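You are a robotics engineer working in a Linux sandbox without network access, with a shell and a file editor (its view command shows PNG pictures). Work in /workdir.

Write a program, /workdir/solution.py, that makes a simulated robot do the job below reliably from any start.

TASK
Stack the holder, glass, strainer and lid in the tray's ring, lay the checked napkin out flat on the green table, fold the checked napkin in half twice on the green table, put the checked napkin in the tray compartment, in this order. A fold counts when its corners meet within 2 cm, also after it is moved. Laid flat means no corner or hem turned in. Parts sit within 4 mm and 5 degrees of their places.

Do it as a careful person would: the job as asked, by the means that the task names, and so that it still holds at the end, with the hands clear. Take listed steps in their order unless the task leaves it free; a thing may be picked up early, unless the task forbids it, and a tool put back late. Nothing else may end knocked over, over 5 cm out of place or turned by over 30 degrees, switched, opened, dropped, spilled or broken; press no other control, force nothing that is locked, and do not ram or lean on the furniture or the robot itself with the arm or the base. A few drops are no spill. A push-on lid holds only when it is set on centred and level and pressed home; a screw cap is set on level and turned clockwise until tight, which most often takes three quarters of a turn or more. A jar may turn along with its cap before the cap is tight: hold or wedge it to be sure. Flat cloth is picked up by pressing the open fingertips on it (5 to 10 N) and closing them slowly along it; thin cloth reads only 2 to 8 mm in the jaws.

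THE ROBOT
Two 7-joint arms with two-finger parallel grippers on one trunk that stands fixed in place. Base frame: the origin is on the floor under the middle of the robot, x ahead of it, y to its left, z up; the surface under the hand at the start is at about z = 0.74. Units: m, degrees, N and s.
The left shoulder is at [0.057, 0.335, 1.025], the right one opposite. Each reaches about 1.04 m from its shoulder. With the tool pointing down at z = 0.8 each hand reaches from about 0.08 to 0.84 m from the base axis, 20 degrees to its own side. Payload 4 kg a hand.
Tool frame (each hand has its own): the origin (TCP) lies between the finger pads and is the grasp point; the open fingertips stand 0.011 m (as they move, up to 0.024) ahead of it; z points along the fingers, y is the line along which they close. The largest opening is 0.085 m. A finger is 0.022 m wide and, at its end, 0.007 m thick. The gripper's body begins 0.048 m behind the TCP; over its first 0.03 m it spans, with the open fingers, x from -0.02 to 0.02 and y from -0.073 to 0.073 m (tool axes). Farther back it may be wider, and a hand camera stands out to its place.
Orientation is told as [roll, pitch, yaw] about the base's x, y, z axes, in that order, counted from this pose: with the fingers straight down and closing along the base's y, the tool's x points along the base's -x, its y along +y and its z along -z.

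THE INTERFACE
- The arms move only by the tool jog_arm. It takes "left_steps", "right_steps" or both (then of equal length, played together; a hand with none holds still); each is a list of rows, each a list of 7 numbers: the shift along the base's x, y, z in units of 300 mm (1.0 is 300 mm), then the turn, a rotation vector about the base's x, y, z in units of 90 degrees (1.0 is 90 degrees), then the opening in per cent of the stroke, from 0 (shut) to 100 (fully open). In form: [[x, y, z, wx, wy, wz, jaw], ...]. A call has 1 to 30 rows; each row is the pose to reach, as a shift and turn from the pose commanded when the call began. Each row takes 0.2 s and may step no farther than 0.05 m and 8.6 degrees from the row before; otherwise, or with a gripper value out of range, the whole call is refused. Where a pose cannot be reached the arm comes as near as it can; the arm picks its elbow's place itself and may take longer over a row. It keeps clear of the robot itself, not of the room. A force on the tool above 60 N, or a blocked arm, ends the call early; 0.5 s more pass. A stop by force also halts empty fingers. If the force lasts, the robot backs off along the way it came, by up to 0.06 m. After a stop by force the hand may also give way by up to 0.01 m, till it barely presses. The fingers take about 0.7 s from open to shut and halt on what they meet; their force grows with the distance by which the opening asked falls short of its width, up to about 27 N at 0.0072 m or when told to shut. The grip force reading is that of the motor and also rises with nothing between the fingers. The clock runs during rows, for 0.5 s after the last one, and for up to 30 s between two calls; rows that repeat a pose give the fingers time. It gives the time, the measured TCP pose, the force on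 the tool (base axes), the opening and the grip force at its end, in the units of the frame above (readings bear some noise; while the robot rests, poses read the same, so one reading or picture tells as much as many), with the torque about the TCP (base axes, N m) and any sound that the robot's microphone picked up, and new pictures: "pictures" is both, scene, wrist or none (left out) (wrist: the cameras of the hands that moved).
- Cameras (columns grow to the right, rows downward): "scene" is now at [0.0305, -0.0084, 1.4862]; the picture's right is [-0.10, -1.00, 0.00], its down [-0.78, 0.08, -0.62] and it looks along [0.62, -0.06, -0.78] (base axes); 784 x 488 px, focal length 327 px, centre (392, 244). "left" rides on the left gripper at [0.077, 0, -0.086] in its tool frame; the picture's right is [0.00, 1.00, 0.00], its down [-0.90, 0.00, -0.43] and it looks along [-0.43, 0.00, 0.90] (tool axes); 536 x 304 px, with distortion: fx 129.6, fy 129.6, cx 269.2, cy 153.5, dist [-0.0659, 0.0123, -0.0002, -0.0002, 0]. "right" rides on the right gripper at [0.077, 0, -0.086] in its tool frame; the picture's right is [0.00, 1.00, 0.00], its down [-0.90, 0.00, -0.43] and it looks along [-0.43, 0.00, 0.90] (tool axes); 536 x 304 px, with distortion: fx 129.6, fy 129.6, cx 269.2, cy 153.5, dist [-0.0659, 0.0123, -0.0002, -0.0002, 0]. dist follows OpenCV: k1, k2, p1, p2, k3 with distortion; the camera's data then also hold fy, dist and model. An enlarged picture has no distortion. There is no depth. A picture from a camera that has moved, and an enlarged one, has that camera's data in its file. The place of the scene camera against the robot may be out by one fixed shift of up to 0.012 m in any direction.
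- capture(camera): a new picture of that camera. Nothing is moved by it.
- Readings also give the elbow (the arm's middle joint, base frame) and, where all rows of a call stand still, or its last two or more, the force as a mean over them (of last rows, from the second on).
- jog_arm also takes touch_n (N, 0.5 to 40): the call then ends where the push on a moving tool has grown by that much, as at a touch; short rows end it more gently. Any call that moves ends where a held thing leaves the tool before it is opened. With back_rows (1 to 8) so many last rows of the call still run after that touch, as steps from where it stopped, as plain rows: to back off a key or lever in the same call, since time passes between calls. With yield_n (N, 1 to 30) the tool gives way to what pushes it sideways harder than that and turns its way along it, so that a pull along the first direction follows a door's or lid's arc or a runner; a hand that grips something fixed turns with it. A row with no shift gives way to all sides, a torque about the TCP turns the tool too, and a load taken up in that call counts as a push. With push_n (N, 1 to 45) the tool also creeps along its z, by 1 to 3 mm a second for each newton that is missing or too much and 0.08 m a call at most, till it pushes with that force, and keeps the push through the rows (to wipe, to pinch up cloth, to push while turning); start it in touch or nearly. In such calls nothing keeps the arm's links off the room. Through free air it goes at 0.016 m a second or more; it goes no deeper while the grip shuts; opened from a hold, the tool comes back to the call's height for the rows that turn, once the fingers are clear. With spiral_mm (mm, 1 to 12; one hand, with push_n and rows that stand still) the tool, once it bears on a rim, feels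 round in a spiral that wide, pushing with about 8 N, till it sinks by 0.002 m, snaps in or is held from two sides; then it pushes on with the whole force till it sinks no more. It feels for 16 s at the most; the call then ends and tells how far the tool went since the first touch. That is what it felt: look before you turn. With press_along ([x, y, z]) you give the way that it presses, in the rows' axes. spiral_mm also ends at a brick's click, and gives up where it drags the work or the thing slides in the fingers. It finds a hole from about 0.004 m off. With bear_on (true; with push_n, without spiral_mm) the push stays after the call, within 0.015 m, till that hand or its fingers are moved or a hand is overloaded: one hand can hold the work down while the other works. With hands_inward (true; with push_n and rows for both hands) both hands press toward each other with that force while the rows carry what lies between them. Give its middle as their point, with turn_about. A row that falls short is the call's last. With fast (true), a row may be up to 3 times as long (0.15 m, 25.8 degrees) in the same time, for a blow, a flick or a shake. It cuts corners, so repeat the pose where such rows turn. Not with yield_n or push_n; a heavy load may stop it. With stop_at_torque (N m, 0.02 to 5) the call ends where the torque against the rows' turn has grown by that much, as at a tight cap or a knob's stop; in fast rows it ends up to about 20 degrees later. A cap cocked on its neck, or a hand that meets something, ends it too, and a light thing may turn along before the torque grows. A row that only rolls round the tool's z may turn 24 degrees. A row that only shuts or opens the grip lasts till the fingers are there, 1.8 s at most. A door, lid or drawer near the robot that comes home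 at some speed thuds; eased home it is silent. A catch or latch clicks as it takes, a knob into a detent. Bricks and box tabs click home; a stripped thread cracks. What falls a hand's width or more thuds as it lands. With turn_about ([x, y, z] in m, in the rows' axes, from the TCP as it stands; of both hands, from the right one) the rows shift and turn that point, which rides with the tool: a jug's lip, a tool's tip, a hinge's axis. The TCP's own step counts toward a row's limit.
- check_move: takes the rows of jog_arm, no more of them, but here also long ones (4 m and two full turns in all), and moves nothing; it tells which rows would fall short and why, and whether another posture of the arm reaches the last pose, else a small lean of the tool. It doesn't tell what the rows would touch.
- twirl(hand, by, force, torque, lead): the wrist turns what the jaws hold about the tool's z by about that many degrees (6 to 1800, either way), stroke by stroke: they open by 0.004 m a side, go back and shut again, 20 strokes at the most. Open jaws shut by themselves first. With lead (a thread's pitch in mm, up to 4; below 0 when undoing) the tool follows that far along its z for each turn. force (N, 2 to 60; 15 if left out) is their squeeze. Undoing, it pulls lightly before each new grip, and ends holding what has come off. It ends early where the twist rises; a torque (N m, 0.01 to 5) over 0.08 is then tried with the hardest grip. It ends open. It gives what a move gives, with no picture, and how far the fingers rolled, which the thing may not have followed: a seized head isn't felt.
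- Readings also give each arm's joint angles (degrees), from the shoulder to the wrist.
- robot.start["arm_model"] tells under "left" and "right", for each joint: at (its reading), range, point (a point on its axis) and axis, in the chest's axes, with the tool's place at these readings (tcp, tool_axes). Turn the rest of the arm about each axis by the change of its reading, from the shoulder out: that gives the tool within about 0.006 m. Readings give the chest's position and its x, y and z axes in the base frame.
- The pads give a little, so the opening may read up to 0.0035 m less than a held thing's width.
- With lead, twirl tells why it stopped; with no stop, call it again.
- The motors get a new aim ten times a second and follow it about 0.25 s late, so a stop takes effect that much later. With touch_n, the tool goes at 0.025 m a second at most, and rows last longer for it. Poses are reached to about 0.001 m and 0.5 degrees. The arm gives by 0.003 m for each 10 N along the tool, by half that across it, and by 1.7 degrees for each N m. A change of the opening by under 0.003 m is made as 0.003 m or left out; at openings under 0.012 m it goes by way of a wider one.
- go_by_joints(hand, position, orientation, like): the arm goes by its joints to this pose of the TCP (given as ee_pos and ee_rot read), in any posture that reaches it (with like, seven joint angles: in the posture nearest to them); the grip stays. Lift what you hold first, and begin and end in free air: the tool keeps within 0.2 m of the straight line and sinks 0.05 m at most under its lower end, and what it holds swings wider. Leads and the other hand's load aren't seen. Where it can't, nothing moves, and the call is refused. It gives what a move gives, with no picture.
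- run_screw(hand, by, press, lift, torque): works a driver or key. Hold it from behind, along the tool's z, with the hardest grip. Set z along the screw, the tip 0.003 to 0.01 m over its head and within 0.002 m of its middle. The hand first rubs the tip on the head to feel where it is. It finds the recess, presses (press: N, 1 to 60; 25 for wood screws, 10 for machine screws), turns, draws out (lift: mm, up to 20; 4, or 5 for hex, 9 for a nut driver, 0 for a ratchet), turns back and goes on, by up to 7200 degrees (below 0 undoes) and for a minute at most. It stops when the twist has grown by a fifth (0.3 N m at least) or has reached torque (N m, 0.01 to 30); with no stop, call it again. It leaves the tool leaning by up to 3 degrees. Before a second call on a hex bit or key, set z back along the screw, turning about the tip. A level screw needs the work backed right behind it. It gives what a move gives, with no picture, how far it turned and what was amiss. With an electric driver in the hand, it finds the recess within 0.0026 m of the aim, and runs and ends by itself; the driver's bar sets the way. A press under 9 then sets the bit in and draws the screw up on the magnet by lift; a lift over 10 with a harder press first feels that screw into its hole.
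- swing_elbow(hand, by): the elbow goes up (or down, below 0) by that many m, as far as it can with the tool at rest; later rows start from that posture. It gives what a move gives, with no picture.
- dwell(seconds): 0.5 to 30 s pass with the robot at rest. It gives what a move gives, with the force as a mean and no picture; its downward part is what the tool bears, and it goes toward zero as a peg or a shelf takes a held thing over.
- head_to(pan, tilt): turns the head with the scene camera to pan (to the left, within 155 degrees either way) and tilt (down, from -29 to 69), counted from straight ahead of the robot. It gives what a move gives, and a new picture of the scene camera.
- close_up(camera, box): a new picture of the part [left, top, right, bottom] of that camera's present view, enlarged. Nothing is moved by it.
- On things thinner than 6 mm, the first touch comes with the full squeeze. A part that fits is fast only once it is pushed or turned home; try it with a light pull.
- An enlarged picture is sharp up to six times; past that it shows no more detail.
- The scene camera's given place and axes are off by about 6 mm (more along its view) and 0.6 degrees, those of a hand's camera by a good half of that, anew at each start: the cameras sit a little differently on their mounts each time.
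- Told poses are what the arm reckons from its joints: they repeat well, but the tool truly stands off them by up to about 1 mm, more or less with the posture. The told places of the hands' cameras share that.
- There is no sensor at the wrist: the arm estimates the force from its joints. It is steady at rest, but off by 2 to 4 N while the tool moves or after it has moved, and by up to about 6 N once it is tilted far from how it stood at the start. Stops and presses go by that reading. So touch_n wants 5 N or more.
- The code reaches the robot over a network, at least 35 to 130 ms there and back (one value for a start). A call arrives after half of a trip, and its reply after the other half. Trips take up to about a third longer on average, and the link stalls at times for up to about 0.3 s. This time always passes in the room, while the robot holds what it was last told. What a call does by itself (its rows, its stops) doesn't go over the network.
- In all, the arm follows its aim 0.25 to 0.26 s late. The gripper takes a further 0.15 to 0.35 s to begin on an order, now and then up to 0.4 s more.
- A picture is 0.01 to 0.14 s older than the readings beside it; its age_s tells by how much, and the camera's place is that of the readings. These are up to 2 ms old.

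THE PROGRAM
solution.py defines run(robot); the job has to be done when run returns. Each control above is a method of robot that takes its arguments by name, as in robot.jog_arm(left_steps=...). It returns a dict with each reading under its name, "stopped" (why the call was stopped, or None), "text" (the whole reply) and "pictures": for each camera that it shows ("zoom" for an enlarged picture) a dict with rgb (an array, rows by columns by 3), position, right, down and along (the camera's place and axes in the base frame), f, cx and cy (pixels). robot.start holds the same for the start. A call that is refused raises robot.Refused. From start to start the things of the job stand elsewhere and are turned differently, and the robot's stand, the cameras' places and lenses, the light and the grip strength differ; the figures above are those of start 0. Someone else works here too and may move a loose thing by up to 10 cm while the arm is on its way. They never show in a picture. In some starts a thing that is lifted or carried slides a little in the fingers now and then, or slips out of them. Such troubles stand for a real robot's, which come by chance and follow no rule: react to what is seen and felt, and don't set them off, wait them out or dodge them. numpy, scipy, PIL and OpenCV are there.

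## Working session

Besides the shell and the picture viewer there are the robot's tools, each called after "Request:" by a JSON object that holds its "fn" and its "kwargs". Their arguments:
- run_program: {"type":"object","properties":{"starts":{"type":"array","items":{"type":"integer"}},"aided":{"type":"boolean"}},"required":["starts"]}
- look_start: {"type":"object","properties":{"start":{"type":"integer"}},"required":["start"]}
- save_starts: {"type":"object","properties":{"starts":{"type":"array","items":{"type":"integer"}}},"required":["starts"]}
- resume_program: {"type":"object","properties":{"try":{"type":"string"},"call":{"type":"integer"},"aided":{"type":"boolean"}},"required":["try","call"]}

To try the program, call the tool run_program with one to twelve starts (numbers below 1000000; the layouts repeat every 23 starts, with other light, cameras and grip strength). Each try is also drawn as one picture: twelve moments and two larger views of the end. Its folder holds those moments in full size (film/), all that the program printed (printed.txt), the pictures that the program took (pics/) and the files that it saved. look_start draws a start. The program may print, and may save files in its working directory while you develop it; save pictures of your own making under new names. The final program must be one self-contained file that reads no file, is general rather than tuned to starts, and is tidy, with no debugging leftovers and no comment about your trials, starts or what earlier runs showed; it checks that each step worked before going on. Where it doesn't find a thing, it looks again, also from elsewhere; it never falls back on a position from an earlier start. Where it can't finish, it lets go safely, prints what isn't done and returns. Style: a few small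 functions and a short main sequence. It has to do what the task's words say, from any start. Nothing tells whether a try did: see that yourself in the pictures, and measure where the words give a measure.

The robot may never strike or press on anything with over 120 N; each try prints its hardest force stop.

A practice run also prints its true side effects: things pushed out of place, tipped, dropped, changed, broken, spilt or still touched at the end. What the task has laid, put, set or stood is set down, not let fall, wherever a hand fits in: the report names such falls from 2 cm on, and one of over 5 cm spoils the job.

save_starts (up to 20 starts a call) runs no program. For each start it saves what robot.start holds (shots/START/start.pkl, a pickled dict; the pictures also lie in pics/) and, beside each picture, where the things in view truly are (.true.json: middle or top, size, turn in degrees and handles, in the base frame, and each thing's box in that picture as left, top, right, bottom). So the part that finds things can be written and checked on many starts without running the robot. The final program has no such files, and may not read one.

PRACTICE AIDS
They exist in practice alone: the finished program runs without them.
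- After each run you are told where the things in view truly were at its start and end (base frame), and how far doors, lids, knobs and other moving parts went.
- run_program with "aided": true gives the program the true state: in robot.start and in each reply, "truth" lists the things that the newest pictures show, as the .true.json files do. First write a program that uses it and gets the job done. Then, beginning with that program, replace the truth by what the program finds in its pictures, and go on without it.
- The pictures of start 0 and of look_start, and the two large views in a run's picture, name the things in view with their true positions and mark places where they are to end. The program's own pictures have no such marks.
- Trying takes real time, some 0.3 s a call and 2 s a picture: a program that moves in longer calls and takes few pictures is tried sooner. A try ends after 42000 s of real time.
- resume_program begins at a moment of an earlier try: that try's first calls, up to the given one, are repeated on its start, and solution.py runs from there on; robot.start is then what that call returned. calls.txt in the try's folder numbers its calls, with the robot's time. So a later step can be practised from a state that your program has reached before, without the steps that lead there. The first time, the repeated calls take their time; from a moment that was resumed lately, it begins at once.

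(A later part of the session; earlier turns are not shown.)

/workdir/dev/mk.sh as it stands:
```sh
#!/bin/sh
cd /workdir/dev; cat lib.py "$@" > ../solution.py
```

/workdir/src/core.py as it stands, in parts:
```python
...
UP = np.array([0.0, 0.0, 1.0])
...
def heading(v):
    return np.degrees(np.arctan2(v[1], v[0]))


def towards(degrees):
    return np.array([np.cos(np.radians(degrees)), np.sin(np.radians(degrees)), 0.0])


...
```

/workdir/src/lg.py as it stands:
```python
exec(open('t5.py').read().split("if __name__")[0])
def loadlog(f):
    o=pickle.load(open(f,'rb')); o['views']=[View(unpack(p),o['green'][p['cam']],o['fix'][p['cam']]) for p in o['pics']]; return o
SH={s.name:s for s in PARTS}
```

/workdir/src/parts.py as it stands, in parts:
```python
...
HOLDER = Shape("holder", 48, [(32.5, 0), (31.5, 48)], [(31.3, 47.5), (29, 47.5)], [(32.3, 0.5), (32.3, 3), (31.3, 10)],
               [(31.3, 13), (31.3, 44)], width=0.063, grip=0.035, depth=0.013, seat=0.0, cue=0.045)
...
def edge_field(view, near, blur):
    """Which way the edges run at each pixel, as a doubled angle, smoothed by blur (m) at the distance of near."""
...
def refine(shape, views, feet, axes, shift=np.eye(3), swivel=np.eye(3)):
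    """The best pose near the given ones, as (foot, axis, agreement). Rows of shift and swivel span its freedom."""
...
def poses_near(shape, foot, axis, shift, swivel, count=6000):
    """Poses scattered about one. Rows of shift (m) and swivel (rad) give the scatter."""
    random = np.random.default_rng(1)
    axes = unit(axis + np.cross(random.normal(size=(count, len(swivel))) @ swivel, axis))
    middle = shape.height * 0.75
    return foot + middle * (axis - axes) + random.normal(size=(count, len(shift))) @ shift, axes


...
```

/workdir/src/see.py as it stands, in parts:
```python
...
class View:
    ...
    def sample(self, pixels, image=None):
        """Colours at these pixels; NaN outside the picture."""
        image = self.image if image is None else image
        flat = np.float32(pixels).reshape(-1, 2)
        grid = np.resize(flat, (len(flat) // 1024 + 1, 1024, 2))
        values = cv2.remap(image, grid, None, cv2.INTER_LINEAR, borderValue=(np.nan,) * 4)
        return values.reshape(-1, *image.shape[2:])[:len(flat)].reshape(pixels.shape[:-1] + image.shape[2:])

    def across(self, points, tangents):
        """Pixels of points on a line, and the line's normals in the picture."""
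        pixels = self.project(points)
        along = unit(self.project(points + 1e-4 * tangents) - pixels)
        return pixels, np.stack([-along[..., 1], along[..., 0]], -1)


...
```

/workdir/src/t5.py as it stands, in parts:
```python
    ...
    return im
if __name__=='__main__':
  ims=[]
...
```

View /tmp/a.png

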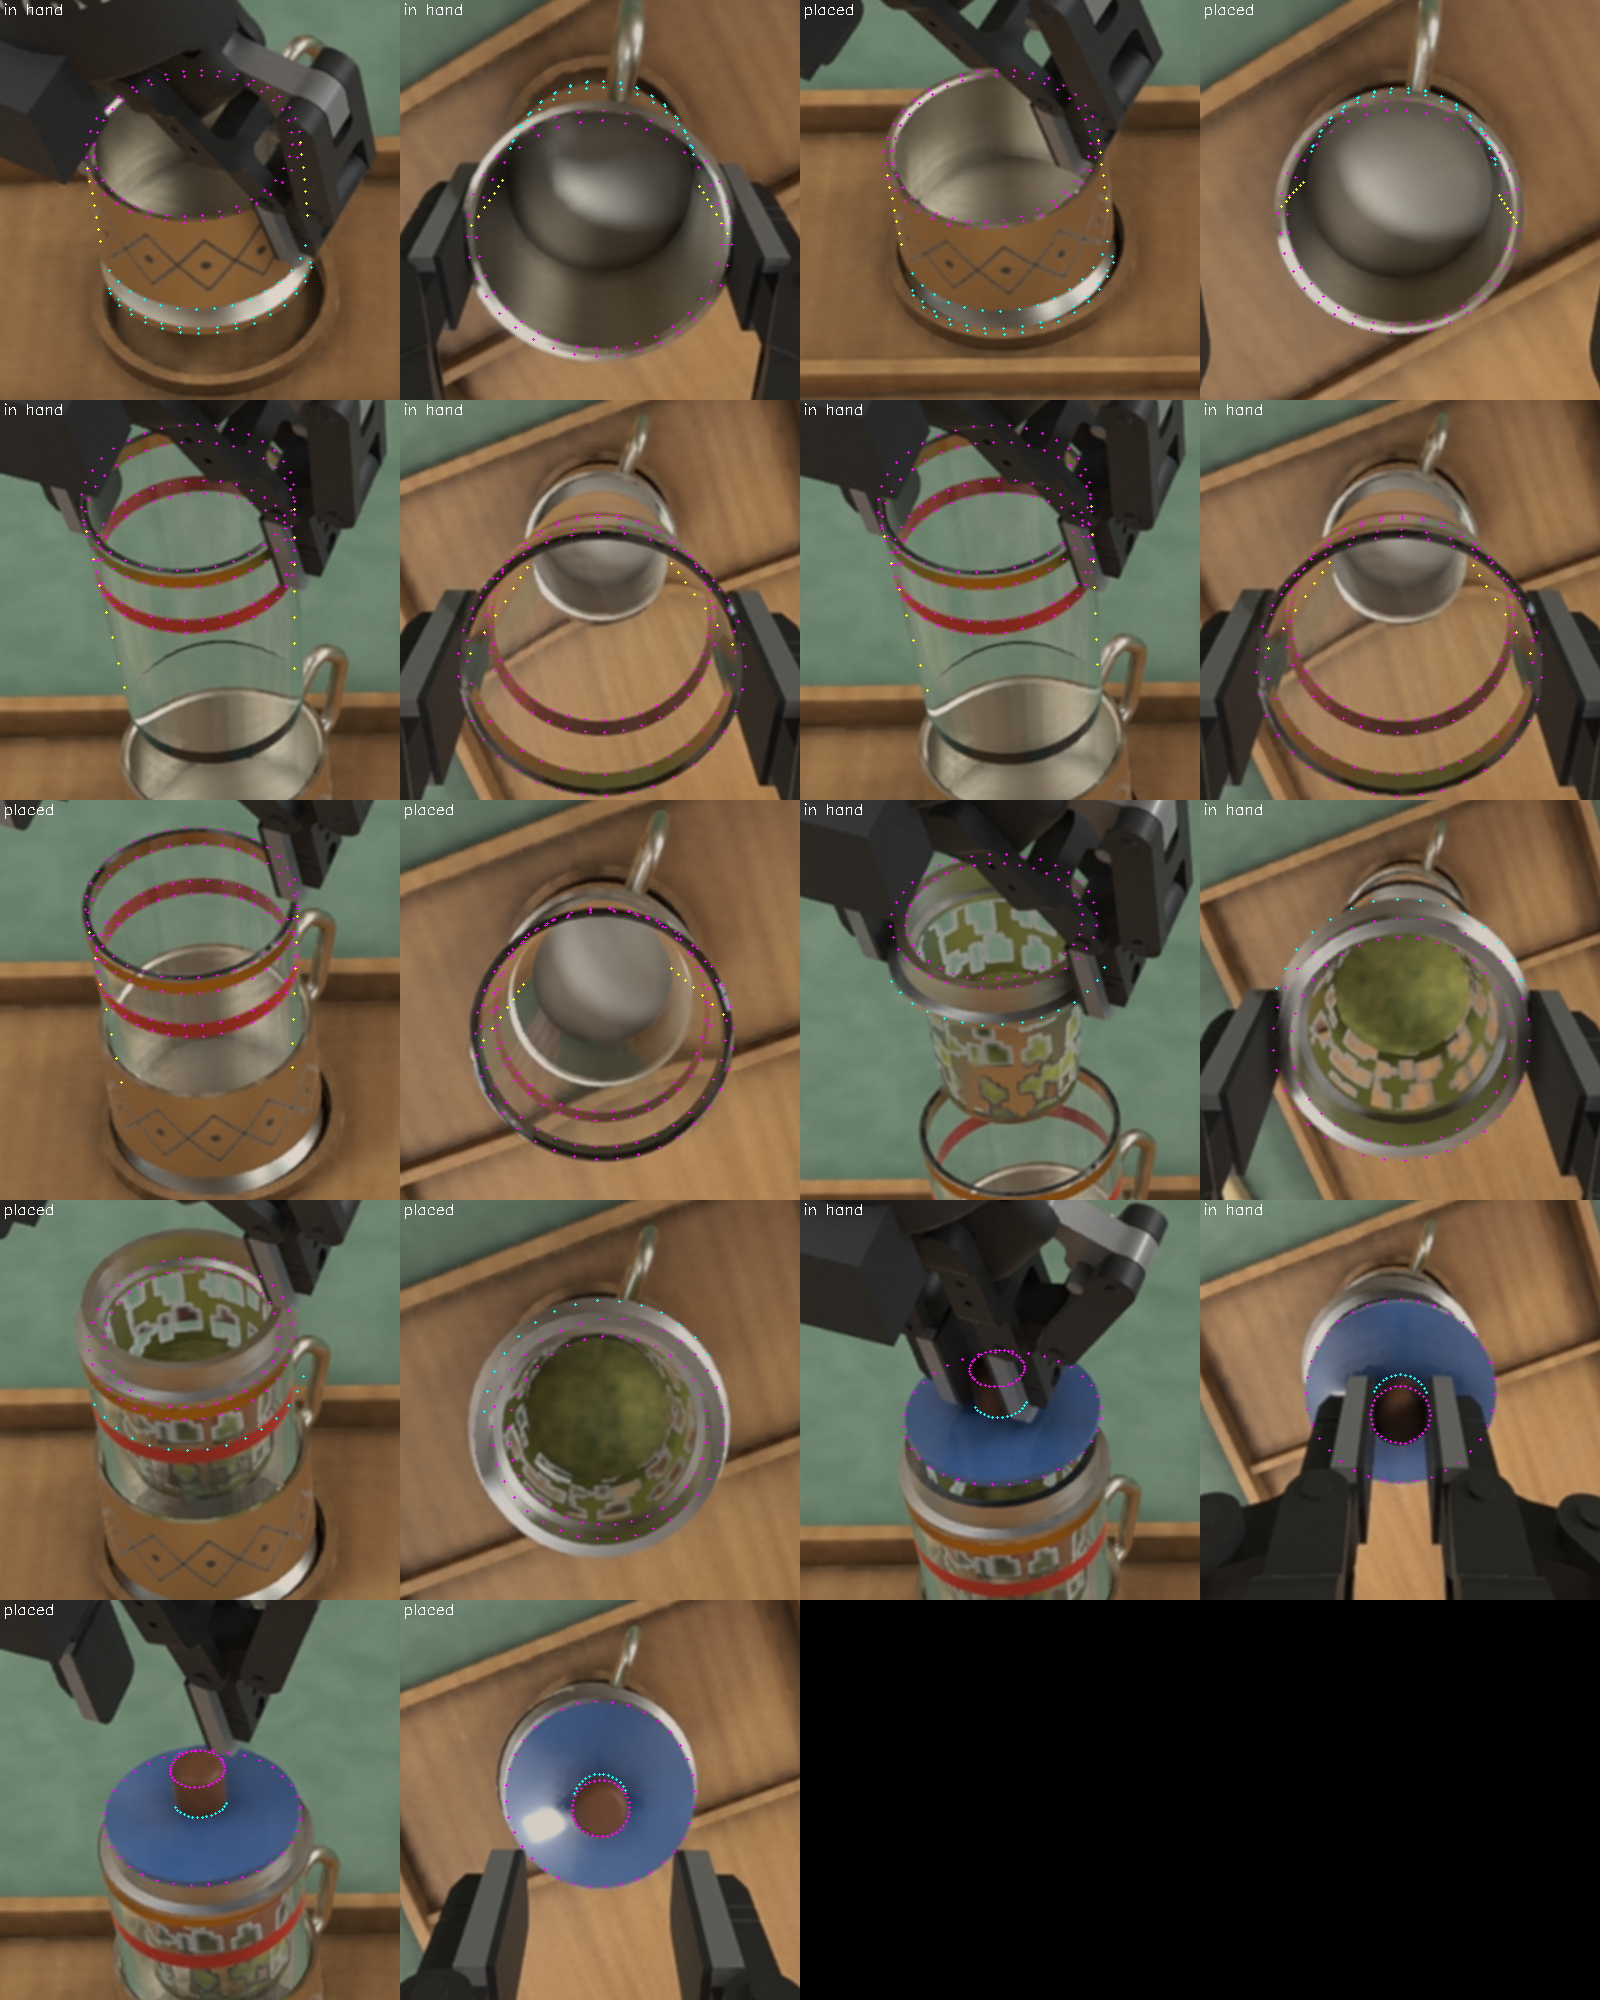

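```bash
cd /workdir/src; cat > t8.py <<'EOF'
exec(open('lg.py').read())
def truefoot(sh,t):
    c=np.array(t['centre'],float)
    if sh is HOLDER: return c-0.013*towards(t['yaw'])-UP*0.0285
    return c-UP*sh.height/2
def samples(files,names=None):
    for f in files:
        o=loadlog(f)
        for n in o['notes']:
            sh=SH[n['name']]; t=n['truth']
            if n['tag']=='found' or t['tilt']>0 or (names and sh.name not in names): continue
            yield sh,[o['views'][n['n']-k] for k in (2,1)],truefoot(sh,t),n
if __name__=='__main__':
  r,z=np.meshgrid(np.arange(0.004,0.038,0.00025),np.arange(0.092,-0.004,-0.00025)); acc={}
  for sh,vs,foot,n in samples(sys.argv[1:]):
    foot=refine(sh,vs,*poses_near(sh,foot,UP,0.0005*np.eye(3)[:2],np.zeros((1,3)),200),np.eye(3)[:2],np.zeros((1,3)))[0]
    for k,v in enumerate(vs):
        fl=edge_field(v,foot,0.0004); a=np.radians(np.arange(0,360,10)+heading(v.position-foot)); e=np.stack([np.cos(a),np.sin(a),0*a],-1)
        P=foot+r[...,None,None]*e+z[...,None,None]*UP; px,nn=v.across(P,np.broadcast_to(np.cross(UP,e),P.shape)); fd=np.nan_to_num(v.sample(px,fl))
        m=fd[...,0]*(nn[...,1]**2-nn[...,0]**2)-fd[...,1]*2*nn[...,0]*nn[...,1]
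        acc.setdefault((sh.name,k),[]).append(np.stack([m[...,list(range(8))+list(range(29,36))].mean(-1),m[...,9:28].mean(-1)]))
  from scipy.ndimage import maximum_filter
  rows=[]
  for name in SH:
    M=[np.mean(acc[name,k],0) for k in (0,1)]; ims=[]
    for tag,m in (('scene near',M[0][0]),('scene far',M[0][1]),('wrist near',M[1][0]),('wrist far',M[1][1]),('all',(M[0].mean(0)+M[1].mean(0))/2)):
        im=cv2.applyColorMap((np.clip(m/0.9,0,1)*255).astype(np.uint8),cv2.COLORMAP_INFERNO)[:,:,::-1].copy(); cv2.putText(im,tag,(2,12),0,.4,(255,255,255))
        for h in range(0,90,10): cv2.putText(im,str(h),(0,int((92-h)*4)+3),0,.3,(0,255,0))
        for rr in (10,20,30): cv2.line(im,((rr-4)*4,375),((rr-4)*4,384),(0,255,0))
        ims.append(im)
    pk=(m==maximum_filter(m,7))&(m>0.3); L=sorted([(round(float(m[i,j]),2),round(float(r[i,j]*1000),1),round(float(z[i,j]*1000),1)) for i,j in zip(*np.nonzero(pk))])[::-1]
    print(name,len(acc[name,0]),L[:10]); rows.append(np.hstack(ims))
  cv2.imwrite('/tmp/a.png',np.vstack([np.hstack(rows[:2]),np.hstack(rows[2:])])[:,:,::-1])
EOF
python3 t8.py ../runs/025_start26/log.pkl
```

```text
holder 3 [(0.53, 30.3, 46.2), (0.51, 31.5, 48.5), (0.38, 33.5, 43.5), (0.37, 31.3, 40.7), (0.34, 33.5, 4.7), (0.32, 33.3, 0.7), (0.31, 33.5, 35.0)]
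glass 5 [(0.78, 30.8, 84.0), (0.7, 30.5, 78.0), (0.66, 29.0, 80.0), (0.62, 29.8, 64.2), (0.62, 29.5, 58.7), (0.55, 27.8, 61.2), (0.44, 31.3, 61.5), (0.42, 24.3, 71.0), (0.39, 21.8, 72.5), (0.37, 21.0, 67.5)]
strainer 4 [(0.42, 29.3, 62.2), (0.4, 32.5, 52.2), (0.4, 25.8, 62.0), (0.36, 24.8, 55.7), (0.35, 23.3, 53.7), (0.33, 25.0, 48.5), (0.32, 26.5, 59.0), (0.32, 24.3, 50.7), (0.31, 29.3, 53.7), (0.3, 26.5, 50.0)]
lid 3 [(0.53, 29.3, 9.0), (0.49, 7.8, 26.7), (0.38, 7.3, 14.0), (0.32, 31.3, 2.2), (0.31, 32.5, -1.5), (0.3, 31.0, -3.5)]
```

View /tmp/a.png

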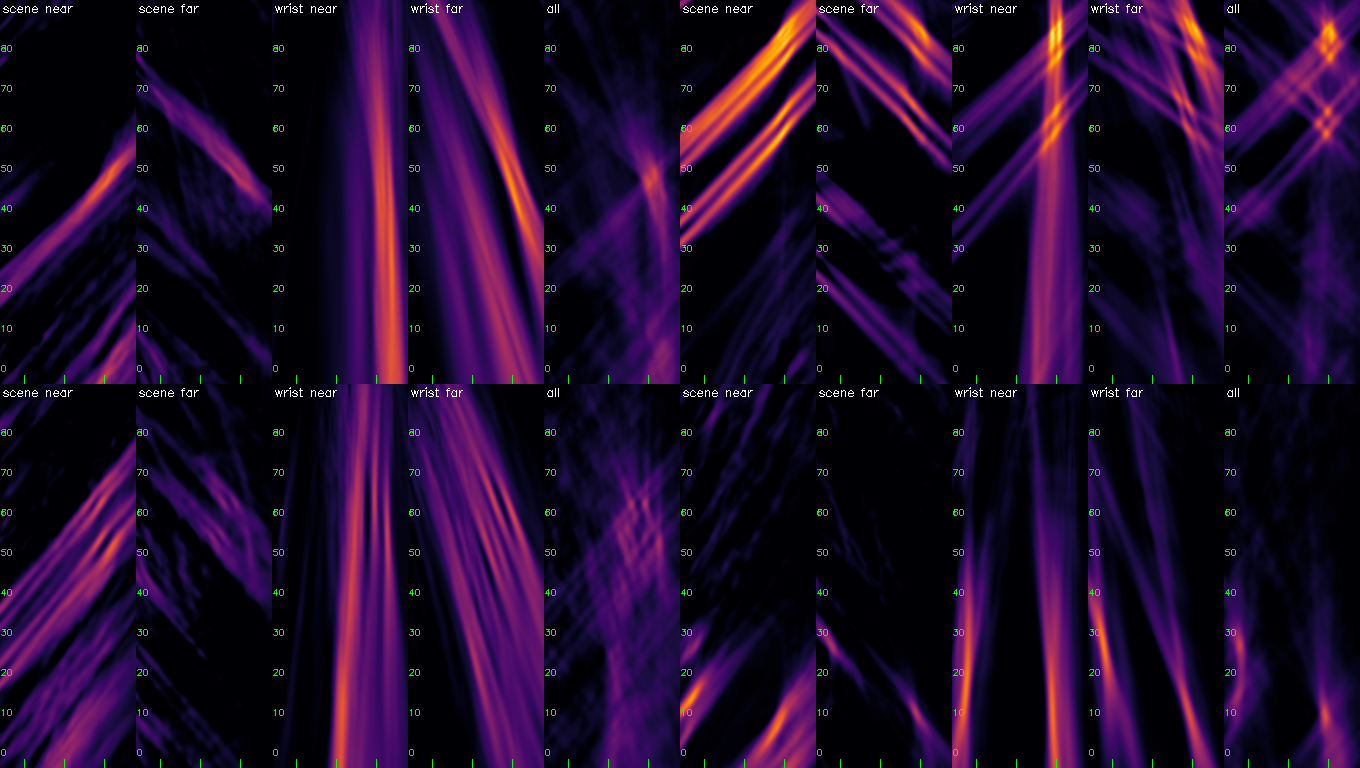

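```bash
cd /workdir; ls; ls src dev runs; cat mk.sh src/mk.sh 2>/dev/null; wc -l src/*.py
```

```text
dev
pics
runs
shots
solution.py
src
start0
dev:
e1.py
e10.py
e11.py
e12.py
e13.py
e14.py
e15.py
e16.py
e17.py
e18.py
e19.py
e2.py
e3.py
e4.py
e5.py
e6.py
e7.py
e8.py
e9.py
lib.py
mk.sh
mont.py
mont2.py
shots.py

runs:
002_start1
004_start0
005_start3
006_start3
006_start5
007_start3
008_start3
009_start3
010_start3
011_start3
012_start3
013_start3
014_start3
015_start3
016_start3
017_start3
018_start3
019_start3
020_start3
021_start3
022_start3
023_start3
024_start23
024_start39
025_start26

src:
core.py
dbg.py
dd.py
lg.py
mk.sh
parts.py
see.py
stack.py
t0.py
t1.py
t2.py
t3.py
t4.py
t5.py
t6.py
t7.py
t8.py
x1.py
x2.py
#!/bin/sh
cd /workdir/src; cat "$@" > ../solution.py; python3 -c "import ast;ast.parse(open('/workdir/solution.py').read())"
  183 src/core.py
   24 src/dbg.py
   16 src/dd.py
    4 src/lg.py
  155 src/parts.py
  187 src/see.py
  231 src/stack.py
   17 src/t0.py
   15 src/t1.py
   10 src/t2.py
   33 src/t3.py
   19 src/t4.py
   20 src/t5.py
   12 src/t6.py
    7 src/t7.py
   33 src/t8.py
   37 src/x1.py
   18 src/x2.py
 1021 total
```

```bash
cd /workdir/src; cat core.py
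```

```text
import cv2
import numpy as np
from scipy.optimize import least_squares
from scipy.spatial.transform import Rotation

HANDS = ("left", "right")
UP = np.array([0.0, 0.0, 1.0])
TABLE = 0.74
STROKE = 0.085
SHOULDER = {"left": np.array([0.057, 0.335, 1.025]), "right": np.array([0.057, -0.335, 1.025])}
FINGERS_DOWN = np.diag([-1.0, 1.0, -1.0])


class Trouble(Exception):
    """A step did not work out."""


# ---------------------------------------------------------------- geometry

def norm(v):
    return np.linalg.norm(v, axis=-1)


def unit(v):
    v = np.asarray(v, float)
    return v / (norm(v)[..., None] + 1e-12)


def level(v):
    return np.asarray(v, float) * [1, 1, 0]


def heading(v):
    return np.degrees(np.arctan2(v[1], v[0]))


def towards(degrees):
    return np.array([np.cos(np.radians(degrees)), np.sin(np.radians(degrees)), 0.0])


def turn(axis, degrees):
    return Rotation.from_rotvec(unit(axis) * np.radians(degrees)).as_matrix()


def angle(a, b):
    return np.degrees(np.arccos(np.clip(unit(a) @ unit(b), -1, 1)))


def tool(yaw, pitch=0.0):
    """Tool axes: fingers down, turned by yaw, leaning to the camera's side by pitch."""
    return turn(UP, yaw) @ FINGERS_DOWN @ turn([0, 1, 0], pitch)


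def bearing(hand, point):
    return heading(point - SHOULDER[hand])


def wrap(degrees):
    return (degrees + 180) % 360 - 180


def align(a, b):
    """The smallest turn that takes direction a to direction b."""
    return turn(np.cross(a, b), angle(a, b))


def yaw_of(axes):
    return heading(-(align(axes[:, 2], -UP) @ axes)[:, 0])


def twist(hand, position, axes):
    """About how far the last joint stands from the middle of its range."""
    return wrap(bearing(hand, position) - 180 - yaw_of(axes))


def stretch(hand, position, axes):
    """Distance from shoulder to wrist."""
    return norm(position - 0.3095 * axes[:, 2] - SHOULDER[hand])


def reachable(hand, position, axes):
    return 0.255 < stretch(hand, position, axes) < 0.712 and abs(twist(hand, position, axes)) < 150


def fingertips(width):
    """How far the fingertips stand ahead of the TCP at this opening."""
    return 0.0245 - 0.0135 * (width / STROKE) ** 2.2


# ---------------------------------------------------------------- arms

class Arms:
    """Moves the hands along straight lines and keeps the newest readings."""

    def __init__(self, robot):
        self.robot = robot
        self.state = robot.start
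        self.jaw = {h: min(100.0, 100 * self.width(h) / STROKE) for h in HANDS}

    def pose(self, hand):
        axes = Rotation.from_euler("xyz", self.state[hand + "_ee_rot"], degrees=True).as_matrix()
        return np.array(self.state[hand + "_ee_pos"], float), axes @ FINGERS_DOWN

    def width(self, hand):
        return self.state[hand + "_gripper_width"]

    def wait(self, seconds):
        self.state = self.robot.dwell(seconds=seconds)

    def rows(self, paths, step, swing):
        """Cuts paths of (position, axes, jaw) into rows; None keeps a value."""
        now = {h: (*self.pose(h), self.jaw[h]) for h in paths}
        rows = {h: [] for h in paths}
        for points in zip(*paths.values()):
            goal = {h: [old if new is None else new for old, new in zip(now[h], (*p, None, None, None))]
                    for h, p in zip(paths, points)}
            spin = {h: Rotation.from_matrix(goal[h][1] @ now[h][1].T).as_rotvec() for h in paths}
            need = max(max(norm(goal[h][0] - now[h][0]) / step, np.degrees(norm(spin[h])) / swing) for h in paths)
            count = max(1, int(np.ceil(need - 1e-6)))
            for h in paths:
                (p, axes, jaw), (p1, _, jaw1) = now[h], goal[h]
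                rows[h] += [(p + t * (p1 - p), Rotation.from_rotvec(t * spin[h]).as_matrix() @ axes, jaw + t * (jaw1 - jaw))
                            for t in np.arange(1, count + 1) / count]
            now = goal
        return rows

    def go(self, paths, step=0.045, swing=8.0, **options):
        """Plays the paths of one or both hands together; tells why it stopped early, if it did."""
        rows = self.rows(paths, step, swing)
        while any(rows.values()):
            steps = {}
            for h in rows:
                p0, axes0 = self.pose(h)
                steps[h] = np.array([[*(p - p0) / 0.3, *Rotation.from_matrix(axes @ axes0.T).as_rotvec() / (np.pi / 2),
                                      np.clip(jaw, 0, 100)] for p, axes, jaw in rows[h][:30]])
            count = min(int(np.cumprod(norm(s[:, 3:6]) < 1.75).sum()) for s in steps.values())
            self.state = self.robot.jog_arm(**{h + "_steps": s[:count].tolist() for h, s in steps.items()}, **options)
            for h in rows:
                self.jaw[h] = rows[h][count - 1][2]
                rows[h] = rows[h][count:]
            if self.state["stopped"]:
                return self.state["stopped"]
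        return None

    def move(self, hand, position=None, axes=None, jaw=None, **options):
        return self.go({hand: [(position, axes, jaw)]}, **options)

    def arrived(self, hand, position, axes):
        p, now = self.pose(hand)
        return norm(p - position) < 0.005 and Rotation.from_matrix(axes @ now.T).magnitude() < 0.05

    def route(self, hand, position, axes, jaw):
        """A straight path that turns the hand the way round that its last joint allows."""
        p0, axes0 = self.pose(hand)
        joint = self.state[hand + "_joint angles"][6] * (1 if hand == "left" else -1)
        twist0 = joint + wrap(twist(hand, p0, axes0) - joint)
        spin = wrap(bearing(hand, position) - bearing(hand, p0)) - twist(hand, position, axes) + twist0
        lean0, lean1 = (Rotation.from_matrix(align(-UP, a[:, 2])).as_rotvec() for a in (axes0, axes))
        count = int(max(norm(position - p0) / 0.044, (abs(spin) + np.degrees(norm(lean1 - lean0))) / 7.9)) + 1
        return [(p0 + t * (position - p0),
                 Rotation.from_rotvec(lean0 + t * (lean1 - lean0)).as_matrix() @ tool(yaw_of(axes0) + t * spin), jaw)
                for t in np.arange(1, count + 1) / count]

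    def travel(self, goals, jaw=None):
        """Takes hands through free air to their (position, axes)."""
        paths = {h: self.route(h, *goal, jaw) for h, goal in goals.items()}
        count = max(map(len, paths.values()))
        self.go({h: path + path[-1:] * (count - len(path)) for h, path in paths.items()})
        for hand, (position, axes) in goals.items():
            if not self.arrived(hand, position, axes):
                self.go({hand: self.route(hand, position, axes, jaw)})
            if not self.arrived(hand, position, axes):
                self.change_posture(hand, position, axes)

    def change_posture(self, hand, position, axes):
        side = 1 if hand == "left" else -1
        like = [-side * bearing(hand, position), 35, 0, 80, 0, 65, side * twist(hand, position, axes)]
        orientation = Rotation.from_matrix(axes @ FINGERS_DOWN).as_euler("xyz", degrees=True)
        try:
            self.state = self.robot.go_by_joints(hand=hand, position=position.tolist(),
                                                 orientation=orientation.tolist(), like=[float(q) for q in like])
        except self.robot.Refused:
            raise Trouble(f"the {hand} hand cannot get where it is needed") from None
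```

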